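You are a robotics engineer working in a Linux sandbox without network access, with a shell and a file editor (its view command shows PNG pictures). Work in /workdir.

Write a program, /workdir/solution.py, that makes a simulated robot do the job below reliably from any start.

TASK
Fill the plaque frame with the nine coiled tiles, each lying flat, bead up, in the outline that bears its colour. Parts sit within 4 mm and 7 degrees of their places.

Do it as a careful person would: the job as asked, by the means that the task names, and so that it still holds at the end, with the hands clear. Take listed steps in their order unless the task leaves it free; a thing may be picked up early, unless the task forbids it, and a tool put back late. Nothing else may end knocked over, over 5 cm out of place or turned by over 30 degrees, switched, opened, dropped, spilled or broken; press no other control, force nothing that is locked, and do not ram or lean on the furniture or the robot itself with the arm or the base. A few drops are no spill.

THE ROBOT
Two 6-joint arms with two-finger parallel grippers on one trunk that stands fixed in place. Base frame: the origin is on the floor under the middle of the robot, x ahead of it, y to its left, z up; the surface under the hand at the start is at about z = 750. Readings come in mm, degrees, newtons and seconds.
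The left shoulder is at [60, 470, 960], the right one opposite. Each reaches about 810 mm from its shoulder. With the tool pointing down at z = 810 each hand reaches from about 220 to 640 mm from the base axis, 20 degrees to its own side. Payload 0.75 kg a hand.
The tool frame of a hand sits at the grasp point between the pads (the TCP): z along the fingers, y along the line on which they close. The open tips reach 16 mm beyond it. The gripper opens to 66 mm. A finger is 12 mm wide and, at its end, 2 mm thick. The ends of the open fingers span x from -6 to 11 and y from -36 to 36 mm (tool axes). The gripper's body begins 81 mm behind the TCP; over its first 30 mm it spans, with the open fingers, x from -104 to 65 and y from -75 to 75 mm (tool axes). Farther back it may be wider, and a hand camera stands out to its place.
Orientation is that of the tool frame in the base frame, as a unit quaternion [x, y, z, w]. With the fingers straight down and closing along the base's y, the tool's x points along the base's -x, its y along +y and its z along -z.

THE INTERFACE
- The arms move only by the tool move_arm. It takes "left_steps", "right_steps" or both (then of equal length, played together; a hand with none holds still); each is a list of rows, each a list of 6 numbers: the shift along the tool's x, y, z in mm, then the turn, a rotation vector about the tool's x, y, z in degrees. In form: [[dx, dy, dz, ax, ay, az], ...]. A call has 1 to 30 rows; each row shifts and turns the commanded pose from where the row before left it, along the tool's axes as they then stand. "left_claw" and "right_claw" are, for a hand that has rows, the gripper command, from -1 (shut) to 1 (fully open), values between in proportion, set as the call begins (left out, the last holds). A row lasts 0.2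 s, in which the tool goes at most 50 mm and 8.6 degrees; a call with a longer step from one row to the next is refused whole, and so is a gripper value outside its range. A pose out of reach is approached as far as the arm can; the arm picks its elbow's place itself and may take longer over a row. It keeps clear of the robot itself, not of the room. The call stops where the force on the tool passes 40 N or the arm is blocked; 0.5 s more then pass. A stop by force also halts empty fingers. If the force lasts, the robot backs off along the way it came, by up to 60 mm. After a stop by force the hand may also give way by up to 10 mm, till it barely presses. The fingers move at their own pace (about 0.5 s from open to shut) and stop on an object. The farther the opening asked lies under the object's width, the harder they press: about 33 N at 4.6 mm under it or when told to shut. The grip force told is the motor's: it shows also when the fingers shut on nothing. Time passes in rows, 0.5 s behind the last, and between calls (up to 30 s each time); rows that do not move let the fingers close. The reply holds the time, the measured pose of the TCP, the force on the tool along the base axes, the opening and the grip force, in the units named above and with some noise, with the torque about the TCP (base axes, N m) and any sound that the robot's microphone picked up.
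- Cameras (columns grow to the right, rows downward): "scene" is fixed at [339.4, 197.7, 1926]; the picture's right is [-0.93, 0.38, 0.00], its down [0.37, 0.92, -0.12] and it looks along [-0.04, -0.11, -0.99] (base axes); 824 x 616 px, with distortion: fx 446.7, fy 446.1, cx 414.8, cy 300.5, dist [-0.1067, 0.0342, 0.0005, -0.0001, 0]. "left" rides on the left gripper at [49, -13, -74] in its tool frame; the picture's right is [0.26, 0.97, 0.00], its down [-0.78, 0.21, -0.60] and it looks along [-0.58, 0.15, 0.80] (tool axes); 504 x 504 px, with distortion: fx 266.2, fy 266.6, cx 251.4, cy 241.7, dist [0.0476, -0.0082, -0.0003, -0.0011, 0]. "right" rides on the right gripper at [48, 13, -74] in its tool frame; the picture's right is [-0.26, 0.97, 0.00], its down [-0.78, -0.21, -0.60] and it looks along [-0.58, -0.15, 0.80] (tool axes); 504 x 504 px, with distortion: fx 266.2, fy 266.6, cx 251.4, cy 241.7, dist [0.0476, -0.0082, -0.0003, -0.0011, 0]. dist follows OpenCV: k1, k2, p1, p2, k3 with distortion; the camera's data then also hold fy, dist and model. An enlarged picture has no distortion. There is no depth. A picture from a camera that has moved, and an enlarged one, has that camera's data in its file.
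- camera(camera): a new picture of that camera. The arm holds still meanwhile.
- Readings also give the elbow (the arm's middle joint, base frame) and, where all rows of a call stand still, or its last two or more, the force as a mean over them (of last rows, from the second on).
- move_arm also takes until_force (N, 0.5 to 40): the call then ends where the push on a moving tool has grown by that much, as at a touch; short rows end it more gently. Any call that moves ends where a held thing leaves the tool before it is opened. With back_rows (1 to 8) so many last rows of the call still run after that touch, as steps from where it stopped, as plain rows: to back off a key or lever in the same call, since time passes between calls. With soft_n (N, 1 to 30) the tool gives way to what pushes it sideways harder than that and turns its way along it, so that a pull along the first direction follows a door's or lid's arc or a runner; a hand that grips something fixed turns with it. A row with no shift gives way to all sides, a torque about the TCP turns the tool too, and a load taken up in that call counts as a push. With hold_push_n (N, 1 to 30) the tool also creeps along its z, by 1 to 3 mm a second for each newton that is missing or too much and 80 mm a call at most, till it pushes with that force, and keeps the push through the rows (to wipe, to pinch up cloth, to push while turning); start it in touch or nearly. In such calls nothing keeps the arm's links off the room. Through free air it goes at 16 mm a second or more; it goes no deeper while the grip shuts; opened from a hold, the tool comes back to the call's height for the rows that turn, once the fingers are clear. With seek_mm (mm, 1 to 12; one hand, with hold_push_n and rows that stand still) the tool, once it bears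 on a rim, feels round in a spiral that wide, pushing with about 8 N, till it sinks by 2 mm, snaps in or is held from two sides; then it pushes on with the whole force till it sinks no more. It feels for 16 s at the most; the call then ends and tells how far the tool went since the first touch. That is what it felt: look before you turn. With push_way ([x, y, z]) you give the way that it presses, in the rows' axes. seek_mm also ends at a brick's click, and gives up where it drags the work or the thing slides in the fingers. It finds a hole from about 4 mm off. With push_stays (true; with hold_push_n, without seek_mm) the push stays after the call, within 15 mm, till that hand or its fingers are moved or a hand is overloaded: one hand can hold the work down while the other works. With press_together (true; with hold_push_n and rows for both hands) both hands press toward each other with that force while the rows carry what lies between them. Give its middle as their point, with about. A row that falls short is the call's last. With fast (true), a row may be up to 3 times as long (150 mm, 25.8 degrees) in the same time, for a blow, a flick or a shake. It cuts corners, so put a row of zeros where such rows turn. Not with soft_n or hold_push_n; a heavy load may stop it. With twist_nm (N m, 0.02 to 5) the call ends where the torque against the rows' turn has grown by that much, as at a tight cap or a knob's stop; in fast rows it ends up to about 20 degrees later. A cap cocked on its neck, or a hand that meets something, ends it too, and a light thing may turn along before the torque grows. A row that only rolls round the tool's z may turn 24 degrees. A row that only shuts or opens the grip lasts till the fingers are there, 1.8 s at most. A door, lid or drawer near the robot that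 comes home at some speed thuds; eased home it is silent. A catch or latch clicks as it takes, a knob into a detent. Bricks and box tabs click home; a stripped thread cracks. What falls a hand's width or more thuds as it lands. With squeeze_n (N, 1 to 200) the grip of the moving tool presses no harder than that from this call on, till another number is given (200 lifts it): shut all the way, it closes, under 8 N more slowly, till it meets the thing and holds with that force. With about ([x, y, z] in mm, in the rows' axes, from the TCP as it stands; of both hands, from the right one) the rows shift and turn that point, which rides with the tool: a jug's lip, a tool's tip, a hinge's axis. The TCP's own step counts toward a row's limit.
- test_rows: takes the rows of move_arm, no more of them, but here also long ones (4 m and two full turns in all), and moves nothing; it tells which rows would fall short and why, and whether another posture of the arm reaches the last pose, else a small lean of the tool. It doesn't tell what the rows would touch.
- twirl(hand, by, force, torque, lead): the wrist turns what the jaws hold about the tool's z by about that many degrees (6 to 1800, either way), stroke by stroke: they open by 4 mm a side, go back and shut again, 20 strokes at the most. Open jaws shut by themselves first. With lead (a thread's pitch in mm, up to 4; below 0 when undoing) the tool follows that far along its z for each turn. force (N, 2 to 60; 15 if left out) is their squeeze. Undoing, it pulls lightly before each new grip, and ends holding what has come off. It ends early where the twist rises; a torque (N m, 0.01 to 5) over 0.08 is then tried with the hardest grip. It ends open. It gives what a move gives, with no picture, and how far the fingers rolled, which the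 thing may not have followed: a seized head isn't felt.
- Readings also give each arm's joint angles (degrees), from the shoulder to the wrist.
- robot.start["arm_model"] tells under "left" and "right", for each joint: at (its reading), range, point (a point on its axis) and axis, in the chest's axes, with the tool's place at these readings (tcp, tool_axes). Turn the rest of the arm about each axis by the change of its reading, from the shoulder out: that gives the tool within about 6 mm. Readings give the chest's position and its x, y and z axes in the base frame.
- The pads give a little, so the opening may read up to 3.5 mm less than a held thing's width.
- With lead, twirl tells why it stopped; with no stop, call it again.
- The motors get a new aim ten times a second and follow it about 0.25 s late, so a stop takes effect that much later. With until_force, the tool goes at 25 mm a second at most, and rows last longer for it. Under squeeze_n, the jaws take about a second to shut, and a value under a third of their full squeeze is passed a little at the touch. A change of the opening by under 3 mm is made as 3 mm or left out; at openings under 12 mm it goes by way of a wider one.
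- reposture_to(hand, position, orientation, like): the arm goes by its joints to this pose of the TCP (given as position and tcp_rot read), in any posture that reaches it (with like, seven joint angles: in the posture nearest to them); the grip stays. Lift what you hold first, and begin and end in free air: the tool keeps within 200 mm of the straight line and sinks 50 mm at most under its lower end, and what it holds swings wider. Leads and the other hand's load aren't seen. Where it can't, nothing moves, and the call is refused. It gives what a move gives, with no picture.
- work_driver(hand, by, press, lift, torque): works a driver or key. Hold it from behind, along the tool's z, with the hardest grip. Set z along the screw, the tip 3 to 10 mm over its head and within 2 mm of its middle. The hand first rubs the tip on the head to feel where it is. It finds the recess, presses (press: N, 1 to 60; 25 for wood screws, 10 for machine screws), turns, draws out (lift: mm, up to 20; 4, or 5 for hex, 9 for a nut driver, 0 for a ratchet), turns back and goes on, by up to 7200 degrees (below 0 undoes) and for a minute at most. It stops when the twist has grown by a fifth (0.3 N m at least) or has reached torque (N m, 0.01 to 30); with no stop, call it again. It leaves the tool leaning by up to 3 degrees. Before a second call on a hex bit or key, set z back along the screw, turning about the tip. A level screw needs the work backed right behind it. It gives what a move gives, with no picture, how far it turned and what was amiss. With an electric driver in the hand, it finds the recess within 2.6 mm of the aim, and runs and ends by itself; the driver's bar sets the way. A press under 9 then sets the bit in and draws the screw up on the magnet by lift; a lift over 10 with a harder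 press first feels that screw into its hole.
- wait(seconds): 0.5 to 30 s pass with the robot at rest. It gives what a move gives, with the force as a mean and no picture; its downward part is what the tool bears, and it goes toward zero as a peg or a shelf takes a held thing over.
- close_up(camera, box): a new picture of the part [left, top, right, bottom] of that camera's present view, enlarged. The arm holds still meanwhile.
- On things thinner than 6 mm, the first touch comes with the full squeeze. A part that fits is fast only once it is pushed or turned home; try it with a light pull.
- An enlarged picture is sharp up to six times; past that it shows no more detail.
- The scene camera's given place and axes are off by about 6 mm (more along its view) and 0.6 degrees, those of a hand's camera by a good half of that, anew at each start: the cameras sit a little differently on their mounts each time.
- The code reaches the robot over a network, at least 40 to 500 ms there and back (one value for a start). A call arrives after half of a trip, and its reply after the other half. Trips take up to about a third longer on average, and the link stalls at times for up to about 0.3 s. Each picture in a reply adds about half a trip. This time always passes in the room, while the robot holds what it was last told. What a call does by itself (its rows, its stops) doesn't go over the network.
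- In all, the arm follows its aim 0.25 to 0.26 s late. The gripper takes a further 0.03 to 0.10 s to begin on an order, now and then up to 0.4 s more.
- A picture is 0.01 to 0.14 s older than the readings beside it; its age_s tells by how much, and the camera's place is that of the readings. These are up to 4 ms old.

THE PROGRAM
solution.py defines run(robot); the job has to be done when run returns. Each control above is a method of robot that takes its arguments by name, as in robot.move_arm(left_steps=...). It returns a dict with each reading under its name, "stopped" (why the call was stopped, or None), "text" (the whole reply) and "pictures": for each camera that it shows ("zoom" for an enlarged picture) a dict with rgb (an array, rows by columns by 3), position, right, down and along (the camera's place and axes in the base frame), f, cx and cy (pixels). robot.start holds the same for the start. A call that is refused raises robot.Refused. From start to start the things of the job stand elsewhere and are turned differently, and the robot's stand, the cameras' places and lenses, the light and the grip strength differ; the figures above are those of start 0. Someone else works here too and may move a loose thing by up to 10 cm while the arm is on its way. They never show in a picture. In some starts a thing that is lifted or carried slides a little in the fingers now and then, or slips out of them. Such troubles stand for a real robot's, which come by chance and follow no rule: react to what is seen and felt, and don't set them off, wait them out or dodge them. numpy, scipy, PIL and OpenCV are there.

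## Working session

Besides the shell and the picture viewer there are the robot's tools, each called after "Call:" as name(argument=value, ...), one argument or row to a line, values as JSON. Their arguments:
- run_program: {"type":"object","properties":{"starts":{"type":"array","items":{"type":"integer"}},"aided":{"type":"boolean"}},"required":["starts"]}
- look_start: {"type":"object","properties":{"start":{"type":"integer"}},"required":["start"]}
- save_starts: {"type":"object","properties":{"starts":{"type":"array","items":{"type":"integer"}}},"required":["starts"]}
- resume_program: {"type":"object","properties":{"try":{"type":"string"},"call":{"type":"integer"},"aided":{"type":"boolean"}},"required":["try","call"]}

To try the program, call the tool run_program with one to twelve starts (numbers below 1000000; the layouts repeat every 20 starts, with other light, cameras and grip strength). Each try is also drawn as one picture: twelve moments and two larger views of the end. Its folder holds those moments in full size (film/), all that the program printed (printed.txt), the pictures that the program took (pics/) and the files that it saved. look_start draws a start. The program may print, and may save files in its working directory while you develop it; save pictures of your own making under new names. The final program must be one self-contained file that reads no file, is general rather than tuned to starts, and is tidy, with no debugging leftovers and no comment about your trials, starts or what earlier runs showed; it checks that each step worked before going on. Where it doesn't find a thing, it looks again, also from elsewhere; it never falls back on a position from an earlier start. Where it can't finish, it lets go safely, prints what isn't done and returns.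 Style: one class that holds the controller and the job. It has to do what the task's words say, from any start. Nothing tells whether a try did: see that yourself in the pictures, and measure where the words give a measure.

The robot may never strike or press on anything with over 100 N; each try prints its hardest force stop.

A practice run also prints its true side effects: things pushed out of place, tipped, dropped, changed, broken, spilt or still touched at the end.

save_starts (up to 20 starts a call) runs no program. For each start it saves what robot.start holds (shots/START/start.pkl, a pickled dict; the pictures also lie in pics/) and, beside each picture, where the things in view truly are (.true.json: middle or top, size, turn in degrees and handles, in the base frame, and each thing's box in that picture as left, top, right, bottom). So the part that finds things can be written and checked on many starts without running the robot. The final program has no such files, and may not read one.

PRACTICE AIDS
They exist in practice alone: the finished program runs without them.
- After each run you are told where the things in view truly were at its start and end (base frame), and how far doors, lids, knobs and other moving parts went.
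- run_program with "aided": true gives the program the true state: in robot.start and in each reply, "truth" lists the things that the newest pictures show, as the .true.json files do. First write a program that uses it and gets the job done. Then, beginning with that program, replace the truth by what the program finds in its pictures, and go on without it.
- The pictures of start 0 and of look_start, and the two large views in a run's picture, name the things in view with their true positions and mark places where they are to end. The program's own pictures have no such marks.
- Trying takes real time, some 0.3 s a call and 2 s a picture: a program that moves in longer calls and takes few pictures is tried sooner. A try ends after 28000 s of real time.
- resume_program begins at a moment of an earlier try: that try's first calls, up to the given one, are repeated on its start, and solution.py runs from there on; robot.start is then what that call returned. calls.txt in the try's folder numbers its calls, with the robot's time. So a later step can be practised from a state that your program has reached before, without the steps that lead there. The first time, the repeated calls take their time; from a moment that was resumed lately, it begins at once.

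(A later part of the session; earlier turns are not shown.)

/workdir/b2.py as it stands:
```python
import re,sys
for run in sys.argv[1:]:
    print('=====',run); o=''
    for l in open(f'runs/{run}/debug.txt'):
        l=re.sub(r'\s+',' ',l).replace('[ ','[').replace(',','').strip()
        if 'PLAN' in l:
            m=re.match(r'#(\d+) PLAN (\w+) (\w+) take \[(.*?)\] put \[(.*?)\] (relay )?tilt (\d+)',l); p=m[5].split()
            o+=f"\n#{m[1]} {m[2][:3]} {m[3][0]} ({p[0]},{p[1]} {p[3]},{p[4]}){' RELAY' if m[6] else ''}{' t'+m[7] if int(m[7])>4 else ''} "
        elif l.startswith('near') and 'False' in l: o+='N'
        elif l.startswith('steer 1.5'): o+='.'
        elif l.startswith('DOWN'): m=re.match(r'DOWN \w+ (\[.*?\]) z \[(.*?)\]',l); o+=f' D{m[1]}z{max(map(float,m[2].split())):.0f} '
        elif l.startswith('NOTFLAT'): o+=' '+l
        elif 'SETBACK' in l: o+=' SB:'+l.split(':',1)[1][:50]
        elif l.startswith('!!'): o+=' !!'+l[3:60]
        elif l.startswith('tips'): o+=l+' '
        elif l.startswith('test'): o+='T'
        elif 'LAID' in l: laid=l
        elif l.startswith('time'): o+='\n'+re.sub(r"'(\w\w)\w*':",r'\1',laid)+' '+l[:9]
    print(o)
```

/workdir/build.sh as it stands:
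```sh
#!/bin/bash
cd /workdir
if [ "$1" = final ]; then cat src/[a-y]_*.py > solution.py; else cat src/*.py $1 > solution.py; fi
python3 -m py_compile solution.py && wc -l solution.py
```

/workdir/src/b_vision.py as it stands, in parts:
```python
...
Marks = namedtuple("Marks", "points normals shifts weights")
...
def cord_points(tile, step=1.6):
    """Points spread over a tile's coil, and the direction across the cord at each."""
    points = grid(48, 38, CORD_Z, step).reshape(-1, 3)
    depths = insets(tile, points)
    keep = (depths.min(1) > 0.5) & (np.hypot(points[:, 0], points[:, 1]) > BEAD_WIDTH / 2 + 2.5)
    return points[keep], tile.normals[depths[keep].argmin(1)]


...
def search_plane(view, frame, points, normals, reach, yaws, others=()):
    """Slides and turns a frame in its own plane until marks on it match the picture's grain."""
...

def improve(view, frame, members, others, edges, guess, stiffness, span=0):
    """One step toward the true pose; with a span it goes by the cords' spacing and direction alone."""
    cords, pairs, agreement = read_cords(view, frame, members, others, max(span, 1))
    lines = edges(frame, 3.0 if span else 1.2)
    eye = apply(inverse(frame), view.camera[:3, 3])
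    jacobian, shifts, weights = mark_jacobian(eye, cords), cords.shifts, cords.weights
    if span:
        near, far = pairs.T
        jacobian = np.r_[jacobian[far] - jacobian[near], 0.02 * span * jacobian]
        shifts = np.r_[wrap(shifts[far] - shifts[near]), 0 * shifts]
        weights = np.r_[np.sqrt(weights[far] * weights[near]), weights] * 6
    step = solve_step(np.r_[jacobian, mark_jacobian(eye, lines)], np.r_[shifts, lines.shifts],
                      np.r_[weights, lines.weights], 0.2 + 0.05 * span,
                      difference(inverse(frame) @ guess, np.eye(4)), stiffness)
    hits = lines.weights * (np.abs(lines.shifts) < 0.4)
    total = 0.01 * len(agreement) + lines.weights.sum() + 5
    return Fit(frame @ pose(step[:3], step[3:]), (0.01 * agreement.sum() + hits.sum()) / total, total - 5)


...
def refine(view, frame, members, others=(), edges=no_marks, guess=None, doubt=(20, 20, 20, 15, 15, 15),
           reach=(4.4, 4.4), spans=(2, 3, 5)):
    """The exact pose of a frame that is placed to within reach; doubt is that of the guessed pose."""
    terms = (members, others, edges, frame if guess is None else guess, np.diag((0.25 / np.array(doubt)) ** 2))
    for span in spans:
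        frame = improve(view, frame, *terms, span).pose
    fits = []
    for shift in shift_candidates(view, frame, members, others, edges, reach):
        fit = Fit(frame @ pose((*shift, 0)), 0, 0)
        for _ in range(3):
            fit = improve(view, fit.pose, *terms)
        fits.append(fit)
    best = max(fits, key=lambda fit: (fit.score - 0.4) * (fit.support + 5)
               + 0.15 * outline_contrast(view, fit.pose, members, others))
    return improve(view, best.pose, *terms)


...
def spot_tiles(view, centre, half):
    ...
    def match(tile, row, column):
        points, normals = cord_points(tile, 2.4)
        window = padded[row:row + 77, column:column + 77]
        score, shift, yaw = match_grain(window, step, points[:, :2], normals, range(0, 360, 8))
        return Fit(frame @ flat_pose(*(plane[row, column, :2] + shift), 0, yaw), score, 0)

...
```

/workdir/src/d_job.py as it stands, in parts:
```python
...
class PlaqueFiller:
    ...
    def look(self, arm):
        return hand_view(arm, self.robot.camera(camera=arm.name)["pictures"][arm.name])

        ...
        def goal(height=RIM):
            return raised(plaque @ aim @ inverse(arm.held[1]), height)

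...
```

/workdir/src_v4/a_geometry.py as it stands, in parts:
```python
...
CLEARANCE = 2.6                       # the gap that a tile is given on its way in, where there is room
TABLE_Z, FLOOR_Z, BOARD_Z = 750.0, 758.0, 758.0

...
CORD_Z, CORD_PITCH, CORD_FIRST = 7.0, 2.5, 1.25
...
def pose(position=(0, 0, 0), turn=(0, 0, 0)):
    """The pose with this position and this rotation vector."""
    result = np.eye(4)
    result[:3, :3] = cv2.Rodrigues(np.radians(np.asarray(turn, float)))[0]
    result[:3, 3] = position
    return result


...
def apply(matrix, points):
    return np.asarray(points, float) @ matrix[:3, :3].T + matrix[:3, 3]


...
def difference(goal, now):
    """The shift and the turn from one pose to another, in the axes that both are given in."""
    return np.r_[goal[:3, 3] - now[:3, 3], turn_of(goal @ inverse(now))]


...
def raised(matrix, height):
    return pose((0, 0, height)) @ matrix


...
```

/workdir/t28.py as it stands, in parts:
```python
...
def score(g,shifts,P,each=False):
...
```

Call:
run_program(
  starts=[6,10],
  aided=true,
)

```text
start 6: the program ran to its end; ended at 1234 s after 783 calls; force stops 0; side effects: none; picture: runs/026_start6/film.png
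truly, at the start (base frame, mm): plaque frame middle [404.0, 165.0, 758.0], turned -85.0 degrees; coiled tile middle [431.0, 650.0, 770.0], turned -86.0 degrees; coiled tile middle [339.0, -258.0, 770.0], turned 96.0 degrees; coiled tile middle [531.0, 618.0, 769.0], turned -165.0 degrees; coiled tile middle [488.0, -76.0, 770.0], turned 20.0 degrees; coiled tile middle [355.0, 553.0, 770.0], turned 0.0 degrees; coiled tile middle [481.0, -263.0, 770.0], turned -71.0 degrees; coiled tile middle [413.0, 358.0, 770.0], turned 58.0 degrees; coiled tile middle [361.0, -77.0, 770.0], turned 53.0 degrees; coiled tile middle [484.0, 459.0, 770.0], turned -162.0 degrees; tile board middle [427.0, -130.0, 754.0], turned -90.0 degrees; black ribbon middle [567.0, 201.0, 751.0], its own corners [[547.0, 411.0, 751.0], [547.0, -2.0, 751.0], [617.0, -77.0, 751.0], [588.0, 502.0, 751.0]], 100% lying open; bare cardboard frame middle [635.0, 45.0, 752.0], turned -82.0 degrees; bare cardboard frame middle [630.0, 175.0, 752.0], turned -95.0 degrees
truly, at the end (base frame, mm): plaque frame middle [405.0, 169.0, 758.0], turned -86.0 degrees; coiled tile middle [359.0, 225.0, 770.0], turned -86.0 degrees; coiled tile middle [362.0, 165.0, 770.0], turned -86.0 degrees; coiled tile middle [366.0, 106.0, 770.0], turned -86.0 degrees; coiled tile middle [403.0, 227.0, 770.0], turned -86.0 degrees; coiled tile middle [405.0, 168.0, 771.0], turned -86.0 degrees; coiled tile middle [409.0, 109.0, 771.0], turned -86.0 degrees; coiled tile middle [445.0, 228.0, 770.0], turned -86.0 degrees; coiled tile middle [449.0, 169.0, 770.0], turned -86.0 degrees; coiled tile middle [451.0, 113.0, 770.0], turned -86.0 degrees; lining cloth middle [-28.0, -909.0, 766.0], its own corners [[-189.0,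 -1029.0, 766.0], [110.0, -1042.0, 767.0], [126.0, -798.0, 766.0], [-172.0, -786.0, 766.0]], 100% lying open; bead jar middle [150.0, -1130.0, 813.0], turned -90.0 degrees; sewing desk top drawer middle [25.0, -940.0, 645.0], slid to 0.0 (shut 0.0, open 340.0)
truly, parts that move: sewing desk top drawer slides from 0 (shut) to 340 (open) mm: 0 at the start, 0 to 0 on the way, 0 at the end; loaded glue stick slides from -28 (shut) to 72 (open) mm: 0 at the start, 0 to 0 on the way, 0 at the end; glue gun trigger turns from 0 (shut) to 20 (open) degrees: -0 at the start, -0 to -0 on the way, -0 at the end; wire stand turns from 105 (shut) to 0 (open) degrees: 0 at the start, 0 to 0 on the way, 0 at the end
Setback: the green tile does not lie flat.
Setback: the brown tile slipped out of the fingers.
Setback: the purple tile slipped out of the fingers.
Setback: the blue tile slipped out of the fingers.
Setback: the yellow tile slipped out of the fingers.
Setback: the white tile slipped out of the fingers.
Setback: the red tile slipped out of the fingers.
Setback: the plaque is not where it was.
All nine tiles lie in their outlines.

start 10: the program ran to its end; ended at 1299 s after 663 calls; force stops 0; side effects: none; picture: runs/026_start10/film.png
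truly, at the start (base frame, mm): plaque frame middle [335.0, 190.0, 758.0], turned -90.0 degrees; coiled tile middle [256.0, 554.0, 770.0], turned -48.0 degrees; coiled tile middle [251.0, -210.0, 770.0], turned -48.0 degrees; coiled tile middle [376.0, 362.0, 770.0], turned 66.0 degrees; coiled tile middle [432.0, 27.0, 768.0], turned -62.0 degrees; coiled tile middle [263.0, 642.0, 770.0], turned 2.0 degrees; coiled tile middle [417.0, -148.0, 770.0], turned -112.0 degrees; coiled tile middle [246.0, 425.0, 770.0], turned 97.0 degrees; coiled tile middle [278.0, -34.0, 770.0], turned -110.0 degrees; coiled tile middle [406.0, 495.0, 770.0], turned -159.0 degrees; tile board middle [325.0, -108.0, 754.0], turned -90.0 degrees; fully wound handle middle [535.0, -205.0, 754.0], turned -22.0 degrees; loose twine end middle [523.0, -391.0, 752.0]; bare cardboard frame middle [535.0, 45.0, 752.0], turned -82.0 degrees; woven basket middle [680.0, -90.0, 804.0], turned -8.0 degrees; twine rosette middle [615.0, 40.0, 753.0], turned -90.0 degrees
truly, at the end (base frame, mm): plaque frame middle [338.0, 191.0, 758.0], turned -90.0 degrees; coiled tile middle [296.0, 251.0, 771.0], turned -90.0 degrees; coiled tile middle [294.0, 192.0, 770.0], turned -90.0 degrees; coiled tile middle [295.0, 132.0, 771.0], turned -89.0 degrees; coiled tile middle [337.0, 251.0, 771.0], turned -90.0 degrees; coiled tile middle [339.0, 190.0, 770.0], turned -89.0 degrees; coiled tile middle [337.0, 131.0, 770.0], turned -90.0 degrees; coiled tile middle [381.0, 247.0, 770.0], turned -90.0 degrees; coiled tile middle [382.0, 189.0, 770.0], turned -90.0 degrees; coiled tile middle [380.0, 132.0, 770.0], turned -90.0 degrees; lining cloth middle [-128.0, -909.0, 766.0], its own corners [[-289.0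, -1029.0, 766.0], [10.0, -1042.0, 767.0], [26.0, -798.0, 766.0], [-272.0, -786.0, 766.0]], 100% lying open; sewing desk lid middle [346.0, -961.0, 759.0], turned to -0.0 degrees (shut 0.0, open 100.0); bead jar middle [50.0, -1130.0, 813.0], turned -90.0 degrees; tile board middle [312.0, 489.0, 754.0], turned -91.0 degrees
truly, parts that move: sewing desk lid turns from 0 (shut) to 100 (open) degrees: -0 at the start, -0 to -0 on the way, -0 at the end; loaded glue stick slides from -28 (shut) to 72 (open) mm: 0 at the start, 0 to 0 on the way, 0 at the end; glue gun trigger turns from 0 (shut) to 20 (open) degrees: -0 at the start, -0 to -0 on the way, -0 at the end; wire stand turns from 105 (shut) to 0 (open) degrees: 0 at the start, 0 to 0 on the way, 0 at the end
Setback: the brown tile slipped out of the fingers.
Setback: the blue tile slipped out of the fingers.
Setback: the plaque is not where it was.
Setback: the purple tile slipped out of the fingers.
Setback: the white tile slipped out of the fingers.
Setback: the yellow tile slipped out of the fingers.
Setback: the green tile slipped out of the fingers.
Setback: the red tile slipped out of the fingers.
All nine tiles lie in their outlines.
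```

```bash
cd /workdir && python3 b2.py 026_start6 026_start10 | cut -c1-190; grep -h LEAN runs/026*/debug.txt | cut -c1-150; grep -h -B4 'SETBACK.*plaque is not' runs/026*/debug.txt | cut -c1-200
```

```text
===== 026_start6
tips [-0.2 0.6 -2.67] 0.74 tips [-1.38 -0.98 1.67] 0.52 tips [-1.38 -0.98 1.67] 0.54 tips [-1.38 -1.18 2. ] 0.62 
#49 bei l (434,228 0,0) NN. D[2.6 -2.9 -0.2]z1 
#83 pin l (440,102 5,-7) N.. D[-0.1 -1.6 0. ]z3 
#121 gre l (351,98 4,-7) t11 N. D[-0.2 1.6 -0.5]z1  NOTFLAT 3.8 2.9 SB: the green tile does not lie flat
#161 gre l (351,100 0,0) . D[0.8 1.1 0. ]z2 
#191 bro l (345,223 0,0) t14  !!DROP brown 0.8082032190590769 [369.88 313.86 829.01 -2.57 SB: the brown tile slipped out of the fingers
#212 bro l (345,222 0,0) t6 .. D[1.4 1.8 -0. ]z2 
#258 pur r (320,-10 0,0) RELAY N
#285 pur l (436,164 0,0) t12  !!DROP purple 0.9380207460566437 [446.15 163.23 822.99 0.77 SB: the purple tile slipped out of the fingers
#308 pur l (437,168 0,0) t13 .. D[1.6 -2.2 -0.5]z2 
#346 blu r (315,1 -3,-15) RELAY t5 N
#374 blu l (388,224 0,0) t14  !!DROP blue 0.8376308866221542 [393.15 195.18 821.94 0.74 - SB: the blue tile slipped out of the fingers
#397 blu l (390,226 0,0) t11 . D[1.5 -1.7 -0.2]z2 
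#427 yel r (358,-16 0,0) RELAY 
#452 yel l (344,157 6,-5)  !!DROP yellow 0.9309970452871088 [360.95 153.99 822.7 0.75  SB: the yellow tile slipped out of the fingers
#475 yel l (344,160 0,0) t6 . D[1.2 0.1 -0. ]z0 
#503 whi r (358,-16 0,0) RELAY 
#538 whi l (393,101 6,-5)  !!DROP white 0.7602634387534742 [397.66 78.49 818.01 0.96 1 SB: the white tile slipped out of the fingers
#561 whi l (393,104 0,0) .. D[1. -0.4 -0.3]z1 
#599 red l (392,166 0,0)  !!DROP red 0.7690367099407484 [394.38 260.25 827.87 0.67 0. SB: the red tile slipped out of the fingers
#654 red l (393,163 6,-5) . D[0.6 -0.8 0.3]z1 
#686 blu l (386,225 4,-7) . D[1.2 0.4 0.5]z5 
#715 bro l (344,226 0,0) N SB: the plaque is not where it was
#749 bro l (345,230 0,0) t15 N. D[1. -0.3 -0.2]z1 
#782 LAID {be [-0.3 0.9 0.0] pi [0.8 0.7 -0.1] gr [0.8 -0.6 -0.1] pu [2.2 0.6 -0.4] ye [0.9 -1.0 -0.3] wh [0.9 0.5 0.1] re [0.2 -0.6 -0.4] bl [0.0 1.9 -0.2] br [-1.1 -1.3 0.1]} known 9 time 
===== 026_start10
tips [-3.15 -1.58 0.33] 0.76 tips [1.78 -1.37 -3.67] 0.57 
#29 gre l (289,124 0,0) . D[-1.7 1.8 0.3]z1 
#57 bei l (377,249 -13,-8) . D[3.1 -1.3 -0.5]z2 
#85 pin l (378,121 5,-6) N. D[-0.6 -0.8 -0. ]z2 
#116 bro l (293,245 8,-1)  !!DROP brown 0.8876382808658569 [303.55 287.09 829.87 0.48  SB: the brown tile slipped out of the fingers
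#135 bro l (293,251 0,0) . D[2.8 1.1 -0.1]z0 
#165 blu l (337,253 -15,3) t9 N !!DROP blue 0.9217712550519515 [357.31 234.69 828.85 0.49 1 SB: the blue tile slipped out of the fingers
#194 blu l (334,248 0,0) t17  SB: the plaque is not where it was
#230 blu l (332,248 0,-8) . D[1.9 -1.3 1.1]z2 
#257 pur l (380,189 0,0)  !!DROP purple 0.76814961954479 [364.94 141.81 822.29 1.11 0 SB: the purple tile slipped out of the fingers
#276 pur l (378,185 0,0) t16 N. D[1.3 -1.1 0.1]z1 
#308 whi r (273,6 0,0) RELAY 
#334 whi l (332,125 0,0)  !!DROP white 0.8882251844837694 [343.47 115.76 822.19 0.89  SB: the white tile slipped out of the fingers
#357 whi l (333,123 0,0) . D[-0.4 0.5 0.7]z2 
#387 yel r (273,10 0,0) RELAY 
#410 yel l (288,182 0,0)  !!DROP yellow 0.7956967149536447 [297.62 150.8 824.93 0.86  SB: the yellow tile slipped out of the fingers
#468 yel l (289,185 8,-3) t27 . D[-0.1 -0.5 0.2]z-0 
#496 gre l (290,124 0,0)  !!DROP green 0.8309040627447712 [304.47 127.65 830.75 0.47  SB: the green tile slipped out of the fingers
#516 gre l (290,126 0,8) t11 . D[1.3 -0.6 2.2]z2 
#545 red l (335,187 0,0)  !!DROP red 0.9072140971933501 [343.53 237.13 829.18 0.52 0. SB: the red tile slipped out of the fingers
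#600 red l (338,186 -8,0) t24 . D[-1. 0. 0.1]z1 
#629 blu l (334,246 0,0) . D[0.9 0.6 0.6]z2 
#662 LAID {be [0.6 0.3 0.0] pi [0.7 0.5 0.2] br [-1.1 -1.5 0.1] pu [0.9 0.7 -0.1] wh [1.0 0.5 0.2] ye [-0.2 -1.4 0.0] gr [0.6 -0.5 1.3] re [0.5 0.5 0.4] bl [-1.1 -1.1 0.2]} known 9 time 1571
   steer 11 [-0.09 -0.37 -0.45 -0.4   0.13  0.17]
  true [340.0, 247.0, 788.0] -89.0 2 [774.0, 802.0]
  #209 held blue score 0.76 sup 58 bead [0.58 0.49 9.94] turned [-0.01 -0.    0.08] 0.3
  #209 plaque score 0.43 sup 213 [335.89 183.05 755.95   0.39  -0.42 -89.91] moved [ 0.48 -2.9  -0.58  0.62 -0.14 -0.21]
#209 SETBACK <run_path>.Surprise: the plaque is not where it was
--
  #728 held brown score 0.75 sup 71 bead [ 2.45  1.2  10.55] turned [-0.02  0.01 -0.55] 0.3
  #728 held brown score 0.77 sup 71 bead [ 2.03  0.75 10.41] turned [-2.32  3.54 -0.94] 8
  search_plaque 0.29 [ 2.48 -1.03  0.    0.    0.   -0.  ]
  #728 plaque score 0.49 sup 479 [393.77 167.28 757.81  -0.12  -0.02 -86.32] moved [ 0.93  0.56 -0.19 -0.12 -0.02 -0.24]
#728 SETBACK <run_path>.Surprise: the plaque is not where it was
```

```bash
cd /workdir && cp -r src src_v5 && ./build.sh final && awk 'length>120{print FILENAME":"FNR": "length}' src/[a-y]_*.py; python3 - <<'E'
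import ast,re
s=open('/workdir/solution.py').read(); t=ast.parse(s)
names=set()
for n in ast.walk(t):
    if isinstance(n,(ast.FunctionDef,ast.ClassDef)): names.add(n.name)
for n in t.body:
    if isinstance(n,ast.Assign):
        for x in ast.walk(n.targets[0]):
            if isinstance(x,ast.Name): names.add(x.id)
    if isinstance(n,(ast.Import,ast.ImportFrom)):
        for a in n.names: names.add(a.asname or a.name)
print([k for k in names if len(re.findall(r'\b'+k+r'\b',s))<2])
for f in ast.walk(t):
    if isinstance(f,ast.FunctionDef):
        st={x.id for x in ast.walk(f) if isinstance(x,ast.Name) and isinstance(x.ctx,ast.Store)}|{a.arg for a in f.args.args}
        ld={x.id for x in ast.walk(f) if isinstance(x,ast.Name) and isinstance(x.ctx,ast.Load)}
        if st-ld-{'_','self'}: print(f.name,st-ld-{'_','self'})
E
awk 'length>120' src/[a-y]_*.py
```

```text
1577 solution.py
src/b_vision.py:206: 122
src/b_vision.py:293: 121
src/b_vision.py:476: 123
src/b_vision.py:504: 122
src/c_arm.py:197: 124
src/d_job.py:218: 123
src/d_job.py:624: 126
['TABLE_Z', '__init__']
no_marks {'reach', 'frame'}
            groups.append(Marks(apply(local, coarse[keep]), np.tile(local[:2, :2] @ tile.normals[edge], (len(phases), 1)),
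        place = improve(view, place, members, others, no_marks, place, np.diag((0.25 / np.array(doubt)) ** 2), span).pose
    guesses = [search_plane(view, raised(frame, -CORD_Z) @ pose(spot, lean), *cord_points(tile, 2.4), 15, range(0, 360, 8))
    """How far the fingertips lie from where a hand's pictures put them, in the tool's axes, and how clearly they show."""
    """Places beside the plaque and the tiles, and how rough they look. They lie between points known to be on the table."""
        """Moves the hand along a frame's x and y, never back from a wall. It swings about the wrist to keep its height."""
        """Brings the held tile just over the rim, above a pose in the plaque; gives the plaque's pose and the tool's goal."""
```

```bash
cd /workdir && python3 - <<'E'
def edit(p,pairs):
    s=open(p).read()
    for a,b in pairs:
        assert s.count(a)==1,(p,s.count(a),a)
        s=s.replace(a,b)
    open(p,'w').write(s)
edit('src/a_geometry.py',[("TABLE_Z, FLOOR_Z, BOARD_Z = 750.0, 758.0, 758.0","FLOOR_Z = BOARD_Z = 758.0             # the heights of the plaque's floor and of the boards that bear the tiles")])
edit('src/b_vision.py',[
("""            groups.append(Marks(apply(local, coarse[keep]), np.tile(local[:2, :2] @ tile.normals[edge], (len(phases), 1)),
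                                -np.angle(phases) * CORD_PITCH / (2 * np.pi), 0.06 * np.abs(phases) ** 2))
""","""            normals = np.tile(local[:2, :2] @ tile.normals[edge], (len(phases), 1))
            groups.append(Marks(apply(local, coarse[keep]), normals, -np.angle(phases) * CORD_PITCH / (2 * np.pi),
                                0.06 * np.abs(phases) ** 2))
"""),
("no_marks, place, np.diag((0.25 / np.array(doubt)) ** 2), span).pose","no_marks, place, doubt, span).pose"),
("def improve(view, frame, members, others, edges, guess, stiffness, span=0):","def improve(view, frame, members, others, edges, guess, doubt, span=0):"),
("difference(inverse(frame) @ guess, np.eye(4)), stiffness)","difference(inverse(frame) @ guess, np.eye(4)), np.diag((0.25 / np.array(doubt)) ** 2))"),
("frame if guess is None else guess, np.diag((0.25 / np.array(doubt)) ** 2))","frame if guess is None else guess, doubt)"),
("""    guesses = [search_plane(view, raised(frame, -CORD_Z) @ pose(spot, lean), *cord_points(tile, 2.4), 15, range(0, 360, 8))
               for lean in leans]
""","""    points, normals = cord_points(tile, 2.4)
    guesses = [search_plane(view, raised(frame, -CORD_Z) @ pose(spot, lean), points, normals, 15, range(0, 360, 8))
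               for lean in leans]
"""),
("How far the fingertips lie from where a hand's pictures put them, in the tool's axes, and how clearly they show.","How far the fingertips lie from where a hand's pictures put them, in the tool's axes, and a score."),
])
edit('src/c_arm.py',[("Places beside the plaque and the tiles, and how rough they look. They lie between points known to be on the table.","Free places between points that are known to lie on the table, and how rough they look.")])
edit('src/d_job.py',[("Moves the hand along a frame's x and y, never back from a wall. It swings about the wrist to keep its height.","Swings the hand about the wrist along a frame's x and y, never back from a wall."),
("Brings the held tile just over the rim, above a pose in the plaque; gives the plaque's pose and the tool's goal.","Brings the held tile to the rim above a pose in the plaque; gives the plaque's pose and the tool's goal.")])
E
awk 'length>120' src/[a-y]_*.py; ./build.sh
```

```text
1663 solution.py
```

Call:
run_program(
  starts=[38,39,40,41,42,43,44,45,46,47],
)

```text
start 38: the program ran to its end; ended at 583 s after 357 calls; force stops 0; side effects: none; picture: runs/027_start38/film.png
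truly, at the start (base frame, mm): plaque frame middle [378.0, 33.0, 758.0], turned -86.0 degrees; coiled tile middle [461.0, 505.0, 772.0], turned 179.0 degrees; coiled tile middle [361.0, -400.0, 770.0], turned 73.0 degrees; coiled tile middle [438.0, 241.0, 770.0], turned -179.0 degrees; coiled tile middle [339.0, -146.0, 770.0], turned 9.0 degrees; coiled tile middle [311.0, 484.0, 770.0], turned 117.0 degrees; coiled tile middle [455.0, -424.0, 770.0], turned -15.0 degrees; coiled tile middle [296.0, 258.0, 770.0], turned -131.0 degrees; coiled tile middle [285.0, -257.0, 769.0], turned 162.0 degrees; coiled tile middle [416.0, 346.0, 770.0], turned 93.0 degrees; flat glue brush middle [545.0, 570.0, 755.0], turned -92.0 degrees; flat paint brush middle [600.0, 580.0, 755.0], turned -86.0 degrees; bare cardboard vase middle [615.0, 420.0, 825.0], turned -90.0 degrees; tile board middle [365.0, 353.0, 754.0], turned -91.0 degrees; tile board middle [384.0, -292.0, 754.0], turned -93.0 degrees; fully wound handle middle [585.0, -355.0, 754.0], turned -22.0 degrees
truly, at the end (base frame, mm): plaque frame middle [377.0, 36.0, 758.0], turned -86.0 degrees; coiled tile middle [331.0, 93.0, 770.0], turned -86.0 degrees; coiled tile middle [333.0, 32.0, 771.0], turned -86.0 degrees; coiled tile middle [337.0, -26.0, 770.0], turned -86.0 degrees; coiled tile middle [373.0, 95.0, 770.0], turned -87.0 degrees; coiled tile middle [375.0, 36.0, 770.0], turned -86.0 degrees; coiled tile middle [380.0, -24.0, 770.0], turned -86.0 degrees; coiled tile middle [417.0, 96.0, 770.0], turned -86.0 degrees; coiled tile middle [420.0, 38.0, 771.0], turned -86.0 degrees; coiled tile middle [423.0, -20.0, 770.0], turned -86.0 degrees
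truly, parts that move: loaded glue stick slides from -28 (shut) to 72 (open) mm: 0 at the start, 0 to 0 on the way, 0 at the end; glue gun trigger turns from 0 (shut) to 20 (open) degrees: -0 at the start, -0 to -0 on the way, -0 at the end; wire stand turns from 105 (shut) to 0 (open) degrees: 0 at the start, 0 to 0 on the way, 0 at the end
All nine tiles lie in their outlines.

start 39: the program ran to its end; ended at 730 s after 372 calls; force stops 0; side effects: none; picture: runs/027_start39/film.png
truly, at the start (base frame, mm): plaque frame middle [477.0, 255.0, 758.0], turned -88.0 degrees; coiled tile middle [541.0, 687.0, 770.0], turned 78.0 degrees; coiled tile middle [412.0, -106.0, 770.0], turned -68.0 degrees; coiled tile middle [506.0, 439.0, 770.0], turned -101.0 degrees; coiled tile middle [489.0, 52.0, 770.0], turned -52.0 degrees; coiled tile middle [423.0, 681.0, 770.0], turned -69.0 degrees; coiled tile middle [509.0, -188.0, 770.0], turned -177.0 degrees; coiled tile middle [389.0, 457.0, 770.0], turned -94.0 degrees; coiled tile middle [370.0, 44.0, 769.0], turned 100.0 degrees; coiled tile middle [551.0, 533.0, 770.0], turned 35.0 degrees; tile board middle [473.0, -75.0, 754.0], turned -89.0 degrees; black ribbon middle [617.0, 251.0, 751.0], its own corners [[597.0, 461.0, 751.0], [597.0, 48.0, 751.0], [667.0, -27.0, 751.0], [638.0, 552.0, 751.0]], 100% lying open; bare cardboard frame middle [680.0, 225.0, 752.0], turned -95.0 degrees; bare cardboard frame middle [685.0, 95.0, 752.0], turned -82.0 degrees; tile board middle [459.0, 544.0, 754.0], turned -91.0 degrees; loaded glue stick middle [775.0, 349.0, 883.0], slid to 0.0 (shut -28.0, open 72.0)
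truly, at the end (base frame, mm): plaque frame middle [477.0, 255.0, 758.0], turned -89.0 degrees; coiled tile middle [434.0, 313.0, 771.0], turned -89.0 degrees; coiled tile middle [434.0, 255.0, 771.0], turned -88.0 degrees; coiled tile middle [436.0, 194.0, 771.0], turned -88.0 degrees; coiled tile middle [476.0, 313.0, 771.0], turned -89.0 degrees; coiled tile middle [477.0, 255.0, 770.0], turned -89.0 degrees; coiled tile middle [478.0, 195.0, 771.0], turned -89.0 degrees; coiled tile middle [520.0, 313.0, 771.0], turned -89.0 degrees; coiled tile middle [522.0, 254.0, 771.0], turned -89.0 degrees; coiled tile middle [522.0, 197.0, 771.0], turned -89.0 degrees; lining cloth middle [22.0, -859.0, 766.0], its own corners [[-138.0, -979.0, 766.0], [160.0, -992.0, 767.0], [176.0, -748.0, 766.0], [-122.0, -736.0, 766.0]], 100% lying open; bead jar middle [200.0, -1080.0, 813.0], turned -90.0 degrees; sewing desk top drawer middle [75.0, -890.0, 645.0], slid to 0.0 (shut 0.0, open 340.0); bead bowl middle [70.0, -1100.0, 792.0], turned -90.0 degrees; sponge middle [-70.0, -1060.0, 782.0]
truly, parts that move: loaded glue stick slides from -28 (shut) to 72 (open) mm: 0 at the start, 0 to 0 on the way, 0 at the end; sewing desk lid turns from 0 (shut) to 100 (open) degrees: -0 at the start, -0 to -0 on the way, -0 at the end; sewing desk top drawer slides from 0 (shut) to 340 (open) mm: 0 at the start, 0 to 0 on the way, 0 at the end; glue gun trigger turns from 0 (shut) to 20 (open) degrees: -0 at the start, -0 to -0 on the way, -0 at the end; wire stand turns from 105 (shut) to 0 (open) degrees: 0 at the start, 0 to 0 on the way, 0 at the end
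All nine tiles lie in their outlines.

start 40: the program ran to its end; ended at 616 s after 372 calls; force stops 0; side effects: none; picture: runs/027_start40/film.png
truly, at the start (base frame, mm): plaque frame middle [351.0, 87.0, 758.0], turned -93.0 degrees; coiled tile middle [384.0, 549.0, 771.0], turned -123.0 degrees; coiled tile middle [249.0, -325.0, 770.0], turned 18.0 degrees; coiled tile middle [384.0, 263.0, 770.0], turned 76.0 degrees; coiled tile middle [424.0, -155.0, 770.0], turned -164.0 degrees; coiled tile middle [250.0, 484.0, 770.0], turned 160.0 degrees; coiled tile middle [435.0, -292.0, 768.0], turned -141.0 degrees; coiled tile middle [220.0, 258.0, 770.0], turned -153.0 degrees; coiled tile middle [278.0, -207.0, 770.0], turned -138.0 degrees; coiled tile middle [377.0, 384.0, 770.0], turned 91.0 degrees; black ribbon middle [467.0, 101.0, 751.0], its own corners [[447.0, 311.0, 751.0], [447.0, -102.0, 751.0], [517.0, -177.0, 751.0], [488.0, 402.0, 751.0]], 100% lying open; bare cardboard frame middle [530.0, 75.0, 752.0], turned -95.0 degrees; bare cardboard frame middle [535.0, -55.0, 752.0], turned -82.0 degrees; loose twine end middle [523.0, -491.0, 752.0]; tile board middle [325.0, -208.0, 754.0], turned -90.0 degrees; fully wound handle middle [535.0, -305.0, 754.0], turned -22.0 degrees
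truly, at the end (base frame, mm): plaque frame middle [347.0, 87.0, 758.0], turned -94.0 degrees; coiled tile middle [310.0, 149.0, 770.0], turned -94.0 degrees; coiled tile middle [303.0, 91.0, 771.0], turned -94.0 degrees; coiled tile middle [300.0, 31.0, 771.0], turned -93.0 degrees; coiled tile middle [350.0, 147.0, 771.0], turned -94.0 degrees; coiled tile middle [347.0, 86.0, 771.0], turned -93.0 degrees; coiled tile middle [342.0, 28.0, 771.0], turned -94.0 degrees; coiled tile middle [394.0, 142.0, 771.0], turned -94.0 degrees; coiled tile middle [391.0, 83.0, 771.0], turned -94.0 degrees; coiled tile middle [385.0, 26.0, 771.0], turned -94.0 degrees
truly, parts that move: loaded glue stick slides from -28 (shut) to 72 (open) mm: 0 at the start, 0 to 0 on the way, 0 at the end; glue gun trigger turns from 0 (shut) to 20 (open) degrees: -0 at the start, -0 to -0 on the way, -0 at the end; wire stand turns from 105 (shut) to 0 (open) degrees: 0 at the start, 0 to 0 on the way, 0 at the end
All nine tiles lie in their outlines.

start 41: the program ran to its end; ended at 741 s after 449 calls; force stops 0; side effects: none; picture: runs/027_start41/film.png
truly, at the start (base frame, mm): plaque frame middle [435.0, 90.0, 758.0], turned -90.0 degrees; coiled tile middle [495.0, 527.0, 770.0], turned -79.0 degrees; coiled tile middle [355.0, -361.0, 770.0], turned 129.0 degrees; coiled tile middle [471.0, 276.0, 770.0], turned -102.0 degrees; coiled tile middle [461.0, -88.0, 770.0], turned 167.0 degrees; coiled tile middle [373.0, 417.0, 770.0], turned 55.0 degrees; coiled tile middle [351.0, -243.0, 770.0], turned -88.0 degrees; coiled tile middle [334.0, 298.0, 770.0], turned 110.0 degrees; coiled tile middle [489.0, -234.0, 770.0], turned -7.0 degrees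; coiled tile middle [500.0, 447.0, 770.0], turned -178.0 degrees; tile board middle [417.0, -203.0, 754.0], turned -86.0 degrees; black ribbon middle [567.0, 101.0, 751.0], its own corners [[547.0, 311.0, 751.0], [547.0, -102.0, 751.0], [617.0, -177.0, 751.0], [588.0, 402.0, 751.0]], 100% lying open; fully wound handle middle [635.0, -305.0, 754.0], turned -22.0 degrees; bare cardboard frame middle [630.0, 75.0, 752.0], turned -95.0 degrees; loose twine end middle [623.0, -491.0, 752.0]; bare cardboard frame middle [635.0, -55.0, 752.0], turned -82.0 degrees
truly, at the end (base frame, mm): plaque frame middle [434.0, 89.0, 758.0], turned -90.0 degrees; coiled tile middle [392.0, 148.0, 770.0], turned -90.0 degrees; coiled tile middle [390.0, 91.0, 771.0], turned -90.0 degrees; coiled tile middle [391.0, 29.0, 770.0], turned -90.0 degrees; coiled tile middle [431.0, 148.0, 770.0], turned -90.0 degrees; coiled tile middle [433.0, 89.0, 771.0], turned -91.0 degrees; coiled tile middle [432.0, 29.0, 770.0], turned -90.0 degrees; coiled tile middle [477.0, 146.0, 770.0], turned -89.0 degrees; coiled tile middle [478.0, 87.0, 771.0], turned -90.0 degrees; coiled tile middle [476.0, 30.0, 770.0], turned -90.0 degrees; lining cloth middle [-29.0, -1009.0, 766.0], its own corners [[-189.0, -1129.0, 766.0], [110.0, -1142.0, 767.0], [126.0, -898.0, 766.0], [-172.0, -886.0, 766.0]], 100% lying open
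truly, parts that move: loaded glue stick slides from -28 (shut) to 72 (open) mm: 0 at the start, 0 to 0 on the way, 0 at the end; glue gun trigger turns from 0 (shut) to 20 (open) degrees: -0 at the start, -0 to -0 on the way, -0 at the end; wire stand turns from 105 (shut) to 0 (open) degrees: 0 at the start, 0 to 0 on the way, 0 at the end
All nine tiles lie in their outlines.

start 42: the program ran to its end; ended at 676 s after 442 calls; force stops 0; side effects: none; picture: runs/027_start42/film.png
truly, at the start (base frame, mm): plaque frame middle [329.0, 164.0, 758.0], turned -83.0 degrees; coiled tile middle [379.0, 595.0, 770.0], turned -157.0 degrees; coiled tile middle [247.0, -276.0, 770.0], turned 83.0 degrees; coiled tile middle [372.0, 345.0, 770.0], turned 35.0 degrees; coiled tile middle [385.0, -324.0, 769.0], turned 5.0 degrees; coiled tile middle [246.0, 527.0, 770.0], turned -68.0 degrees; coiled tile middle [347.0, -209.0, 770.0], turned -33.0 degrees; coiled tile middle [255.0, 330.0, 770.0], turned 2.0 degrees; coiled tile middle [253.0, -83.0, 770.0], turned 37.0 degrees; coiled tile middle [362.0, 452.0, 770.0], turned 92.0 degrees; black ribbon middle [467.0, 151.0, 751.0], its own corners [[447.0, 361.0, 751.0], [447.0, -52.0, 751.0], [517.0, -127.0, 751.0], [488.0, 452.0, 751.0]], 100% lying open; tile board middle [341.0, -158.0, 754.0], turned -89.0 degrees; bare cardboard frame middle [530.0, 125.0, 752.0], turned -95.0 degrees; bare cardboard frame middle [535.0, -5.0, 752.0], turned -82.0 degrees; fully wound handle middle [535.0, -255.0, 754.0], turned -22.0 degrees; twine rosette middle [615.0, -10.0, 753.0], turned -90.0 degrees
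truly, at the end (base frame, mm): plaque frame middle [325.0, 164.0, 758.0], turned -81.0 degrees; coiled tile middle [275.0, 216.0, 771.0], turned -81.0 degrees; coiled tile middle [283.0, 159.0, 770.0], turned -82.0 degrees; coiled tile middle [292.0, 99.0, 771.0], turned -80.0 degrees; coiled tile middle [316.0, 223.0, 770.0], turned -80.0 degrees; coiled tile middle [325.0, 164.0, 771.0], turned -81.0 degrees; coiled tile middle [334.0, 105.0, 770.0], turned -81.0 degrees; coiled tile middle [360.0, 228.0, 771.0], turned -81.0 degrees; coiled tile middle [369.0, 171.0, 771.0], turned -81.0 degrees; coiled tile middle [376.0, 114.0, 771.0], turned -81.0 degrees; lining cloth middle [-129.0, -959.0, 766.0], its own corners [[-289.0, -1079.0, 766.0], [10.0, -1092.0, 767.0], [26.0, -848.0, 766.0], [-272.0, -836.0, 766.0]], 100% lying open
truly, parts that move: loaded glue stick slides from -28 (shut) to 72 (open) mm: 0 at the start, 0 to 0 on the way, 0 at the end; glue gun trigger turns from 0 (shut) to 20 (open) degrees: -0 at the start, -0 to -0 on the way, -0 at the end; wire stand turns from 105 (shut) to 0 (open) degrees: 0 at the start, 0 to 0 on the way, 0 at the end
All nine tiles lie in their outlines.

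start 43: the program ran to its end; ended at 711 s after 396 calls; force stops 0; side effects: none; picture: runs/027_start43/film.png
truly, at the start (base frame, mm): plaque frame middle [360.0, 174.0, 758.0], turned -91.0 degrees; coiled tile middle [382.0, 625.0, 770.0], turned -99.0 degrees; coiled tile middle [230.0, -265.0, 770.0], turned 100.0 degrees; coiled tile middle [373.0, 376.0, 770.0], turned -100.0 degrees; coiled tile middle [425.0, -90.0, 769.0], turned 50.0 degrees; coiled tile middle [286.0, 601.0, 770.0], turned 93.0 degrees; coiled tile middle [361.0, -242.0, 770.0], turned -123.0 degrees; coiled tile middle [235.0, 497.0, 770.0], turned 172.0 degrees; coiled tile middle [235.0, -28.0, 770.0], turned 160.0 degrees; coiled tile middle [375.0, 473.0, 770.0], turned 94.0 degrees; tile board middle [319.0, -112.0, 754.0], turned -88.0 degrees; fully wound handle middle [535.0, -205.0, 754.0], turned -22.0 degrees; black ribbon middle [467.0, 201.0, 751.0], its own corners [[447.0, 411.0, 751.0], [447.0, -2.0, 751.0], [517.0, -77.0, 751.0], [488.0, 502.0, 751.0]], 100% lying open; bare cardboard frame middle [530.0, 175.0, 752.0], turned -95.0 degrees; bare cardboard frame middle [535.0, 45.0, 752.0], turned -82.0 degrees; loose twine end middle [523.0, -391.0, 752.0]
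truly, at the end (base frame, mm): plaque frame middle [357.0, 174.0, 758.0], turned -90.0 degrees; coiled tile middle [316.0, 234.0, 770.0], turned -90.0 degrees; coiled tile middle [313.0, 176.0, 771.0], turned -90.0 degrees; coiled tile middle [313.0, 115.0, 771.0], turned -89.0 degrees; coiled tile middle [357.0, 234.0, 771.0], turned -90.0 degrees; coiled tile middle [357.0, 173.0, 770.0], turned -87.0 degrees; coiled tile middle [357.0, 115.0, 771.0], turned -90.0 degrees; coiled tile middle [401.0, 231.0, 771.0], turned -90.0 degrees; coiled tile middle [401.0, 172.0, 770.0], turned -89.0 degrees; coiled tile middle [399.0, 115.0, 770.0], turned -90.0 degrees; lining cloth middle [-128.0, -909.0, 766.0], its own corners [[-289.0, -1029.0, 766.0], [10.0, -1042.0, 767.0], [26.0, -798.0, 766.0], [-272.0, -786.0, 766.0]], 100% lying open; sewing desk lid middle [346.0, -961.0, 759.0], turned to -0.0 degrees (shut 0.0, open 100.0); bead jar middle [50.0, -1130.0, 813.0], turned -90.0 degrees
truly, parts that move: sewing desk lid turns from 0 (shut) to 100 (open) degrees: -0 at the start, -0 to -0 on the way, -0 at the end; loaded glue stick slides from -28 (shut) to 72 (open) mm: 0 at the start, 0 to 0 on the way, 0 at the end; wire stand turns from 105 (shut) to 0 (open) degrees: 0 at the start, 0 to 0 on the way, 0 at the end; glue gun trigger turns from 0 (shut) to 20 (open) degrees: -0 at the start, -0 to -0 on the way, -0 at the end
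All nine tiles lie in their outlines.

start 44: the program ran to its end; ended at 829 s after 466 calls; force stops 0; side effects: none; picture: runs/027_start44/film.png
truly, at the start (base frame, mm): plaque frame middle [330.0, 193.0, 758.0], turned -86.0 degrees; coiled tile middle [328.0, 658.0, 770.0], turned 102.0 degrees; coiled tile middle [291.0, -238.0, 770.0], turned 92.0 degrees; coiled tile middle [362.0, 407.0, 770.0], turned -99.0 degrees; coiled tile middle [394.0, -60.0, 770.0], turned -64.0 degrees; coiled tile middle [242.0, 521.0, 770.0], turned -84.0 degrees; coiled tile middle [404.0, -264.0, 770.0], turned 177.0 degrees; coiled tile middle [224.0, 407.0, 770.0], turned -76.0 degrees; coiled tile middle [269.0, 17.0, 770.0], turned -149.0 degrees; coiled tile middle [394.0, 543.0, 770.0], turned 150.0 degrees; fully wound handle middle [535.0, -205.0, 754.0], turned -22.0 degrees; loose twine end middle [523.0, -390.0, 752.0]; tile board middle [329.0, -109.0, 754.0], turned -93.0 degrees; black ribbon middle [467.0, 202.0, 751.0], its own corners [[447.0, 412.0, 751.0], [447.0, -2.0, 751.0], [517.0, -77.0, 751.0], [488.0, 502.0, 751.0]], 100% lying open; bare cardboard frame middle [530.0, 175.0, 752.0], turned -95.0 degrees; bare cardboard frame middle [535.0, 45.0, 752.0], turned -82.0 degrees
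truly, at the end (base frame, mm): plaque frame middle [333.0, 195.0, 758.0], turned -86.0 degrees; coiled tile middle [288.0, 251.0, 770.0], turned -86.0 degrees; coiled tile middle [289.0, 194.0, 770.0], turned -86.0 degrees; coiled tile middle [294.0, 133.0, 770.0], turned -86.0 degrees; coiled tile middle [331.0, 255.0, 770.0], turned -86.0 degrees; coiled tile middle [335.0, 194.0, 771.0], turned -86.0 degrees; coiled tile middle [338.0, 135.0, 771.0], turned -86.0 degrees; coiled tile middle [373.0, 255.0, 770.0], turned -86.0 degrees; coiled tile middle [377.0, 197.0, 771.0], turned -85.0 degrees; coiled tile middle [380.0, 139.0, 770.0], turned -86.0 degrees; lining cloth middle [-128.0, -909.0, 766.0], its own corners [[-288.0, -1029.0, 766.0], [10.0, -1042.0, 767.0], [27.0, -798.0, 766.0], [-272.0, -786.0, 766.0]], 100% lying open; sewing desk lid middle [346.0, -961.0, 759.0], turned to -0.0 degrees (shut 0.0, open 100.0); tile board middle [311.0, 509.0, 754.0], turned -89.0 degrees
truly, parts that move: sewing desk lid turns from 0 (shut) to 100 (open) degrees: -0 at the start, -0 to -0 on the way, -0 at the end; loaded glue stick slides from -28 (shut) to 72 (open) mm: 0 at the start, 0 to 0 on the way, 0 at the end; glue gun trigger turns from 0 (shut) to 20 (open) degrees: -0 at the start, -0 to -0 on the way, -0 at the end; wire stand turns from 105 (shut) to 0 (open) degrees: 0 at the start, 0 to 0 on the way, 0 at the end
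All nine tiles lie in their outlines.

start 45: the program ran to its end; ended at 694 s after 403 calls; force stops 0; side effects: none; picture: runs/027_start45/film.png
truly, at the start (base frame, mm): plaque frame middle [423.0, 145.0, 758.0], turned -103.0 degrees; coiled tile middle [490.0, 561.0, 770.0], turned 10.0 degrees; coiled tile middle [345.0, -247.0, 770.0], turned 129.0 degrees; coiled tile middle [487.0, 350.0, 770.0], turned -177.0 degrees; coiled tile middle [482.0, -46.0, 770.0], turned 39.0 degrees; coiled tile middle [353.0, 602.0, 770.0], turned 168.0 degrees; coiled tile middle [500.0, -308.0, 770.0], turned -120.0 degrees; coiled tile middle [358.0, 341.0, 770.0], turned 79.0 degrees; coiled tile middle [376.0, -132.0, 770.0], turned -121.0 degrees; coiled tile middle [390.0, 476.0, 770.0], turned 130.0 degrees; tile board middle [438.0, -160.0, 754.0], turned -89.0 degrees; black ribbon middle [567.0, 151.0, 751.0], its own corners [[547.0, 361.0, 751.0], [547.0, -52.0, 751.0], [617.0, -127.0, 751.0], [588.0, 452.0, 751.0]], 100% lying open; fully wound handle middle [635.0, -255.0, 754.0], turned -22.0 degrees; loose twine end middle [623.0, -441.0, 752.0]; bare cardboard frame middle [630.0, 125.0, 752.0], turned -95.0 degrees; bare cardboard frame middle [635.0, -5.0, 752.0], turned -82.0 degrees
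truly, at the end (base frame, mm): plaque frame middle [423.0, 148.0, 758.0], turned -104.0 degrees; coiled tile middle [397.0, 216.0, 771.0], turned -104.0 degrees; coiled tile middle [381.0, 160.0, 770.0], turned -104.0 degrees; coiled tile middle [367.0, 100.0, 771.0], turned -104.0 degrees; coiled tile middle [438.0, 206.0, 771.0], turned -104.0 degrees; coiled tile middle [423.0, 148.0, 771.0], turned -104.0 degrees; coiled tile middle [409.0, 90.0, 770.0], turned -104.0 degrees; coiled tile middle [479.0, 192.0, 770.0], turned -104.0 degrees; coiled tile middle [466.0, 137.0, 770.0], turned -104.0 degrees; coiled tile middle [450.0, 81.0, 770.0], turned -104.0 degrees; lining cloth middle [-29.0, -959.0, 766.0], its own corners [[-189.0, -1079.0, 766.0], [110.0, -1092.0, 767.0], [126.0, -848.0, 766.0], [-172.0, -836.0, 766.0]], 100% lying open
truly, parts that move: loaded glue stick slides from -28 (shut) to 72 (open) mm: 0 at the start, 0 to 0 on the way, 0 at the end; glue gun trigger turns from 0 (shut) to 20 (open) degrees: -0 at the start, -0 to -0 on the way, -0 at the end; wire stand turns from 105 (shut) to 0 (open) degrees: 0 at the start, 0 to 0 on the way, 0 at the end
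All nine tiles lie in their outlines.

start 46: the program ran to its end; ended at 922 s after 485 calls; force stops 0; side effects: none; picture: runs/027_start46/film.png
truly, at the start (base frame, mm): plaque frame middle [404.0, 165.0, 758.0], turned -85.0 degrees; coiled tile middle [431.0, 650.0, 770.0], turned -86.0 degrees; coiled tile middle [339.0, -258.0, 770.0], turned 96.0 degrees; coiled tile middle [531.0, 618.0, 769.0], turned -165.0 degrees; coiled tile middle [488.0, -76.0, 770.0], turned 20.0 degrees; coiled tile middle [355.0, 553.0, 770.0], turned 0.0 degrees; coiled tile middle [481.0, -263.0, 770.0], turned -71.0 degrees; coiled tile middle [413.0, 358.0, 770.0], turned 58.0 degrees; coiled tile middle [361.0, -77.0, 770.0], turned 53.0 degrees; coiled tile middle [484.0, 459.0, 770.0], turned -162.0 degrees; tile board middle [427.0, -130.0, 754.0], turned -90.0 degrees; fully wound handle middle [635.0, -205.0, 754.0], turned -22.0 degrees; black ribbon middle [567.0, 201.0, 751.0], its own corners [[547.0, 411.0, 751.0], [547.0, -2.0, 751.0], [617.0, -77.0, 751.0], [588.0, 502.0, 751.0]], 100% lying open; bare cardboard frame middle [630.0, 175.0, 752.0], turned -95.0 degrees; loose twine end middle [623.0, -391.0, 752.0]; bare cardboard frame middle [635.0, 45.0, 752.0], turned -82.0 degrees
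truly, at the end (base frame, mm): plaque frame middle [404.0, 164.0, 758.0], turned -86.0 degrees; coiled tile middle [358.0, 221.0, 770.0], turned -86.0 degrees; coiled tile middle [360.0, 163.0, 770.0], turned -86.0 degrees; coiled tile middle [364.0, 102.0, 771.0], turned -86.0 degrees; coiled tile middle [399.0, 224.0, 771.0], turned -86.0 degrees; coiled tile middle [404.0, 164.0, 771.0], turned -85.0 degrees; coiled tile middle [407.0, 106.0, 771.0], turned -84.0 degrees; coiled tile middle [444.0, 225.0, 771.0], turned -86.0 degrees; coiled tile middle [447.0, 166.0, 770.0], turned -85.0 degrees; coiled tile middle [449.0, 109.0, 771.0], turned -85.0 degrees; lining cloth middle [-28.0, -909.0, 766.0], its own corners [[-189.0, -1029.0, 766.0], [110.0, -1042.0, 767.0], [126.0, -798.0, 766.0], [-172.0, -786.0, 766.0]], 100% lying open; bead jar middle [150.0, -1130.0, 813.0], turned -90.0 degrees; sewing desk top drawer middle [25.0, -940.0, 645.0], slid to 0.0 (shut 0.0, open 340.0)
truly, parts that move: sewing desk top drawer slides from 0 (shut) to 340 (open) mm: 0 at the start, 0 to 0 on the way, 0 at the end; loaded glue stick slides from -28 (shut) to 72 (open) mm: 0 at the start, 0 to 0 on the way, 0 at the end; glue gun trigger turns from 0 (shut) to 20 (open) degrees: -0 at the start, -0 to -0 on the way, -0 at the end; wire stand turns from 105 (shut) to 0 (open) degrees: 0 at the start, 0 to 0 on the way, 0 at the end
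Setback: the brown tile is not where it was.
All nine tiles lie in their outlines.

start 47: the program ran to its end; ended at 619 s after 348 calls; force stops 0; side effects: none; picture: runs/027_start47/film.png
truly, at the start (base frame, mm): plaque frame middle [325.0, 35.0, 758.0], turned -94.0 degrees; coiled tile middle [402.0, 455.0, 770.0], turned -123.0 degrees; coiled tile middle [266.0, -319.0, 770.0], turned -150.0 degrees; coiled tile middle [373.0, 208.0, 770.0], turned -12.0 degrees; coiled tile middle [421.0, -244.0, 769.0], turned -121.0 degrees; coiled tile middle [254.0, 454.0, 770.0], turned 13.0 degrees; coiled tile middle [366.0, -422.0, 770.0], turned -26.0 degrees; coiled tile middle [260.0, 238.0, 770.0], turned -136.0 degrees; coiled tile middle [245.0, -213.0, 770.0], turned -110.0 degrees; coiled tile middle [397.0, 341.0, 770.0], turned -1.0 degrees; tile board middle [317.0, -292.0, 754.0], turned -90.0 degrees; black ribbon middle [467.0, 52.0, 751.0], its own corners [[447.0, 262.0, 751.0], [447.0, -152.0, 751.0], [517.0, -227.0, 751.0], [488.0, 352.0, 751.0]], 100% lying open; bare cardboard frame middle [530.0, 25.0, 752.0], turned -95.0 degrees; bare cardboard frame middle [535.0, -105.0, 752.0], turned -82.0 degrees; fully wound handle middle [535.0, -355.0, 754.0], turned -22.0 degrees; twine rosette middle [615.0, -110.0, 753.0], turned -90.0 degrees
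truly, at the end (base frame, mm): plaque frame middle [325.0, 34.0, 758.0], turned -93.0 degrees; coiled tile middle [286.0, 96.0, 770.0], turned -93.0 degrees; coiled tile middle [282.0, 38.0, 771.0], turned -93.0 degrees; coiled tile middle [278.0, -23.0, 770.0], turned -93.0 degrees; coiled tile middle [329.0, 94.0, 770.0], turned -94.0 degrees; coiled tile middle [325.0, 34.0, 771.0], turned -93.0 degrees; coiled tile middle [322.0, -25.0, 771.0], turned -93.0 degrees; coiled tile middle [372.0, 89.0, 770.0], turned -93.0 degrees; coiled tile middle [369.0, 32.0, 771.0], turned -93.0 degrees; coiled tile middle [364.0, -27.0, 770.0], turned -93.0 degrees
truly, parts that move: loaded glue stick slides from -28 (shut) to 72 (open) mm: 0 at the start, 0 to 0 on the way, 0 at the end; glue gun trigger turns from 0 (shut) to 20 (open) degrees: -0 at the start, -0 to -0 on the way, -0 at the end; wire stand turns from 105 (shut) to 0 (open) degrees: 0 at the start, 0 to 0 on the way, 0 at the end
All nine tiles lie in their outlines.
```

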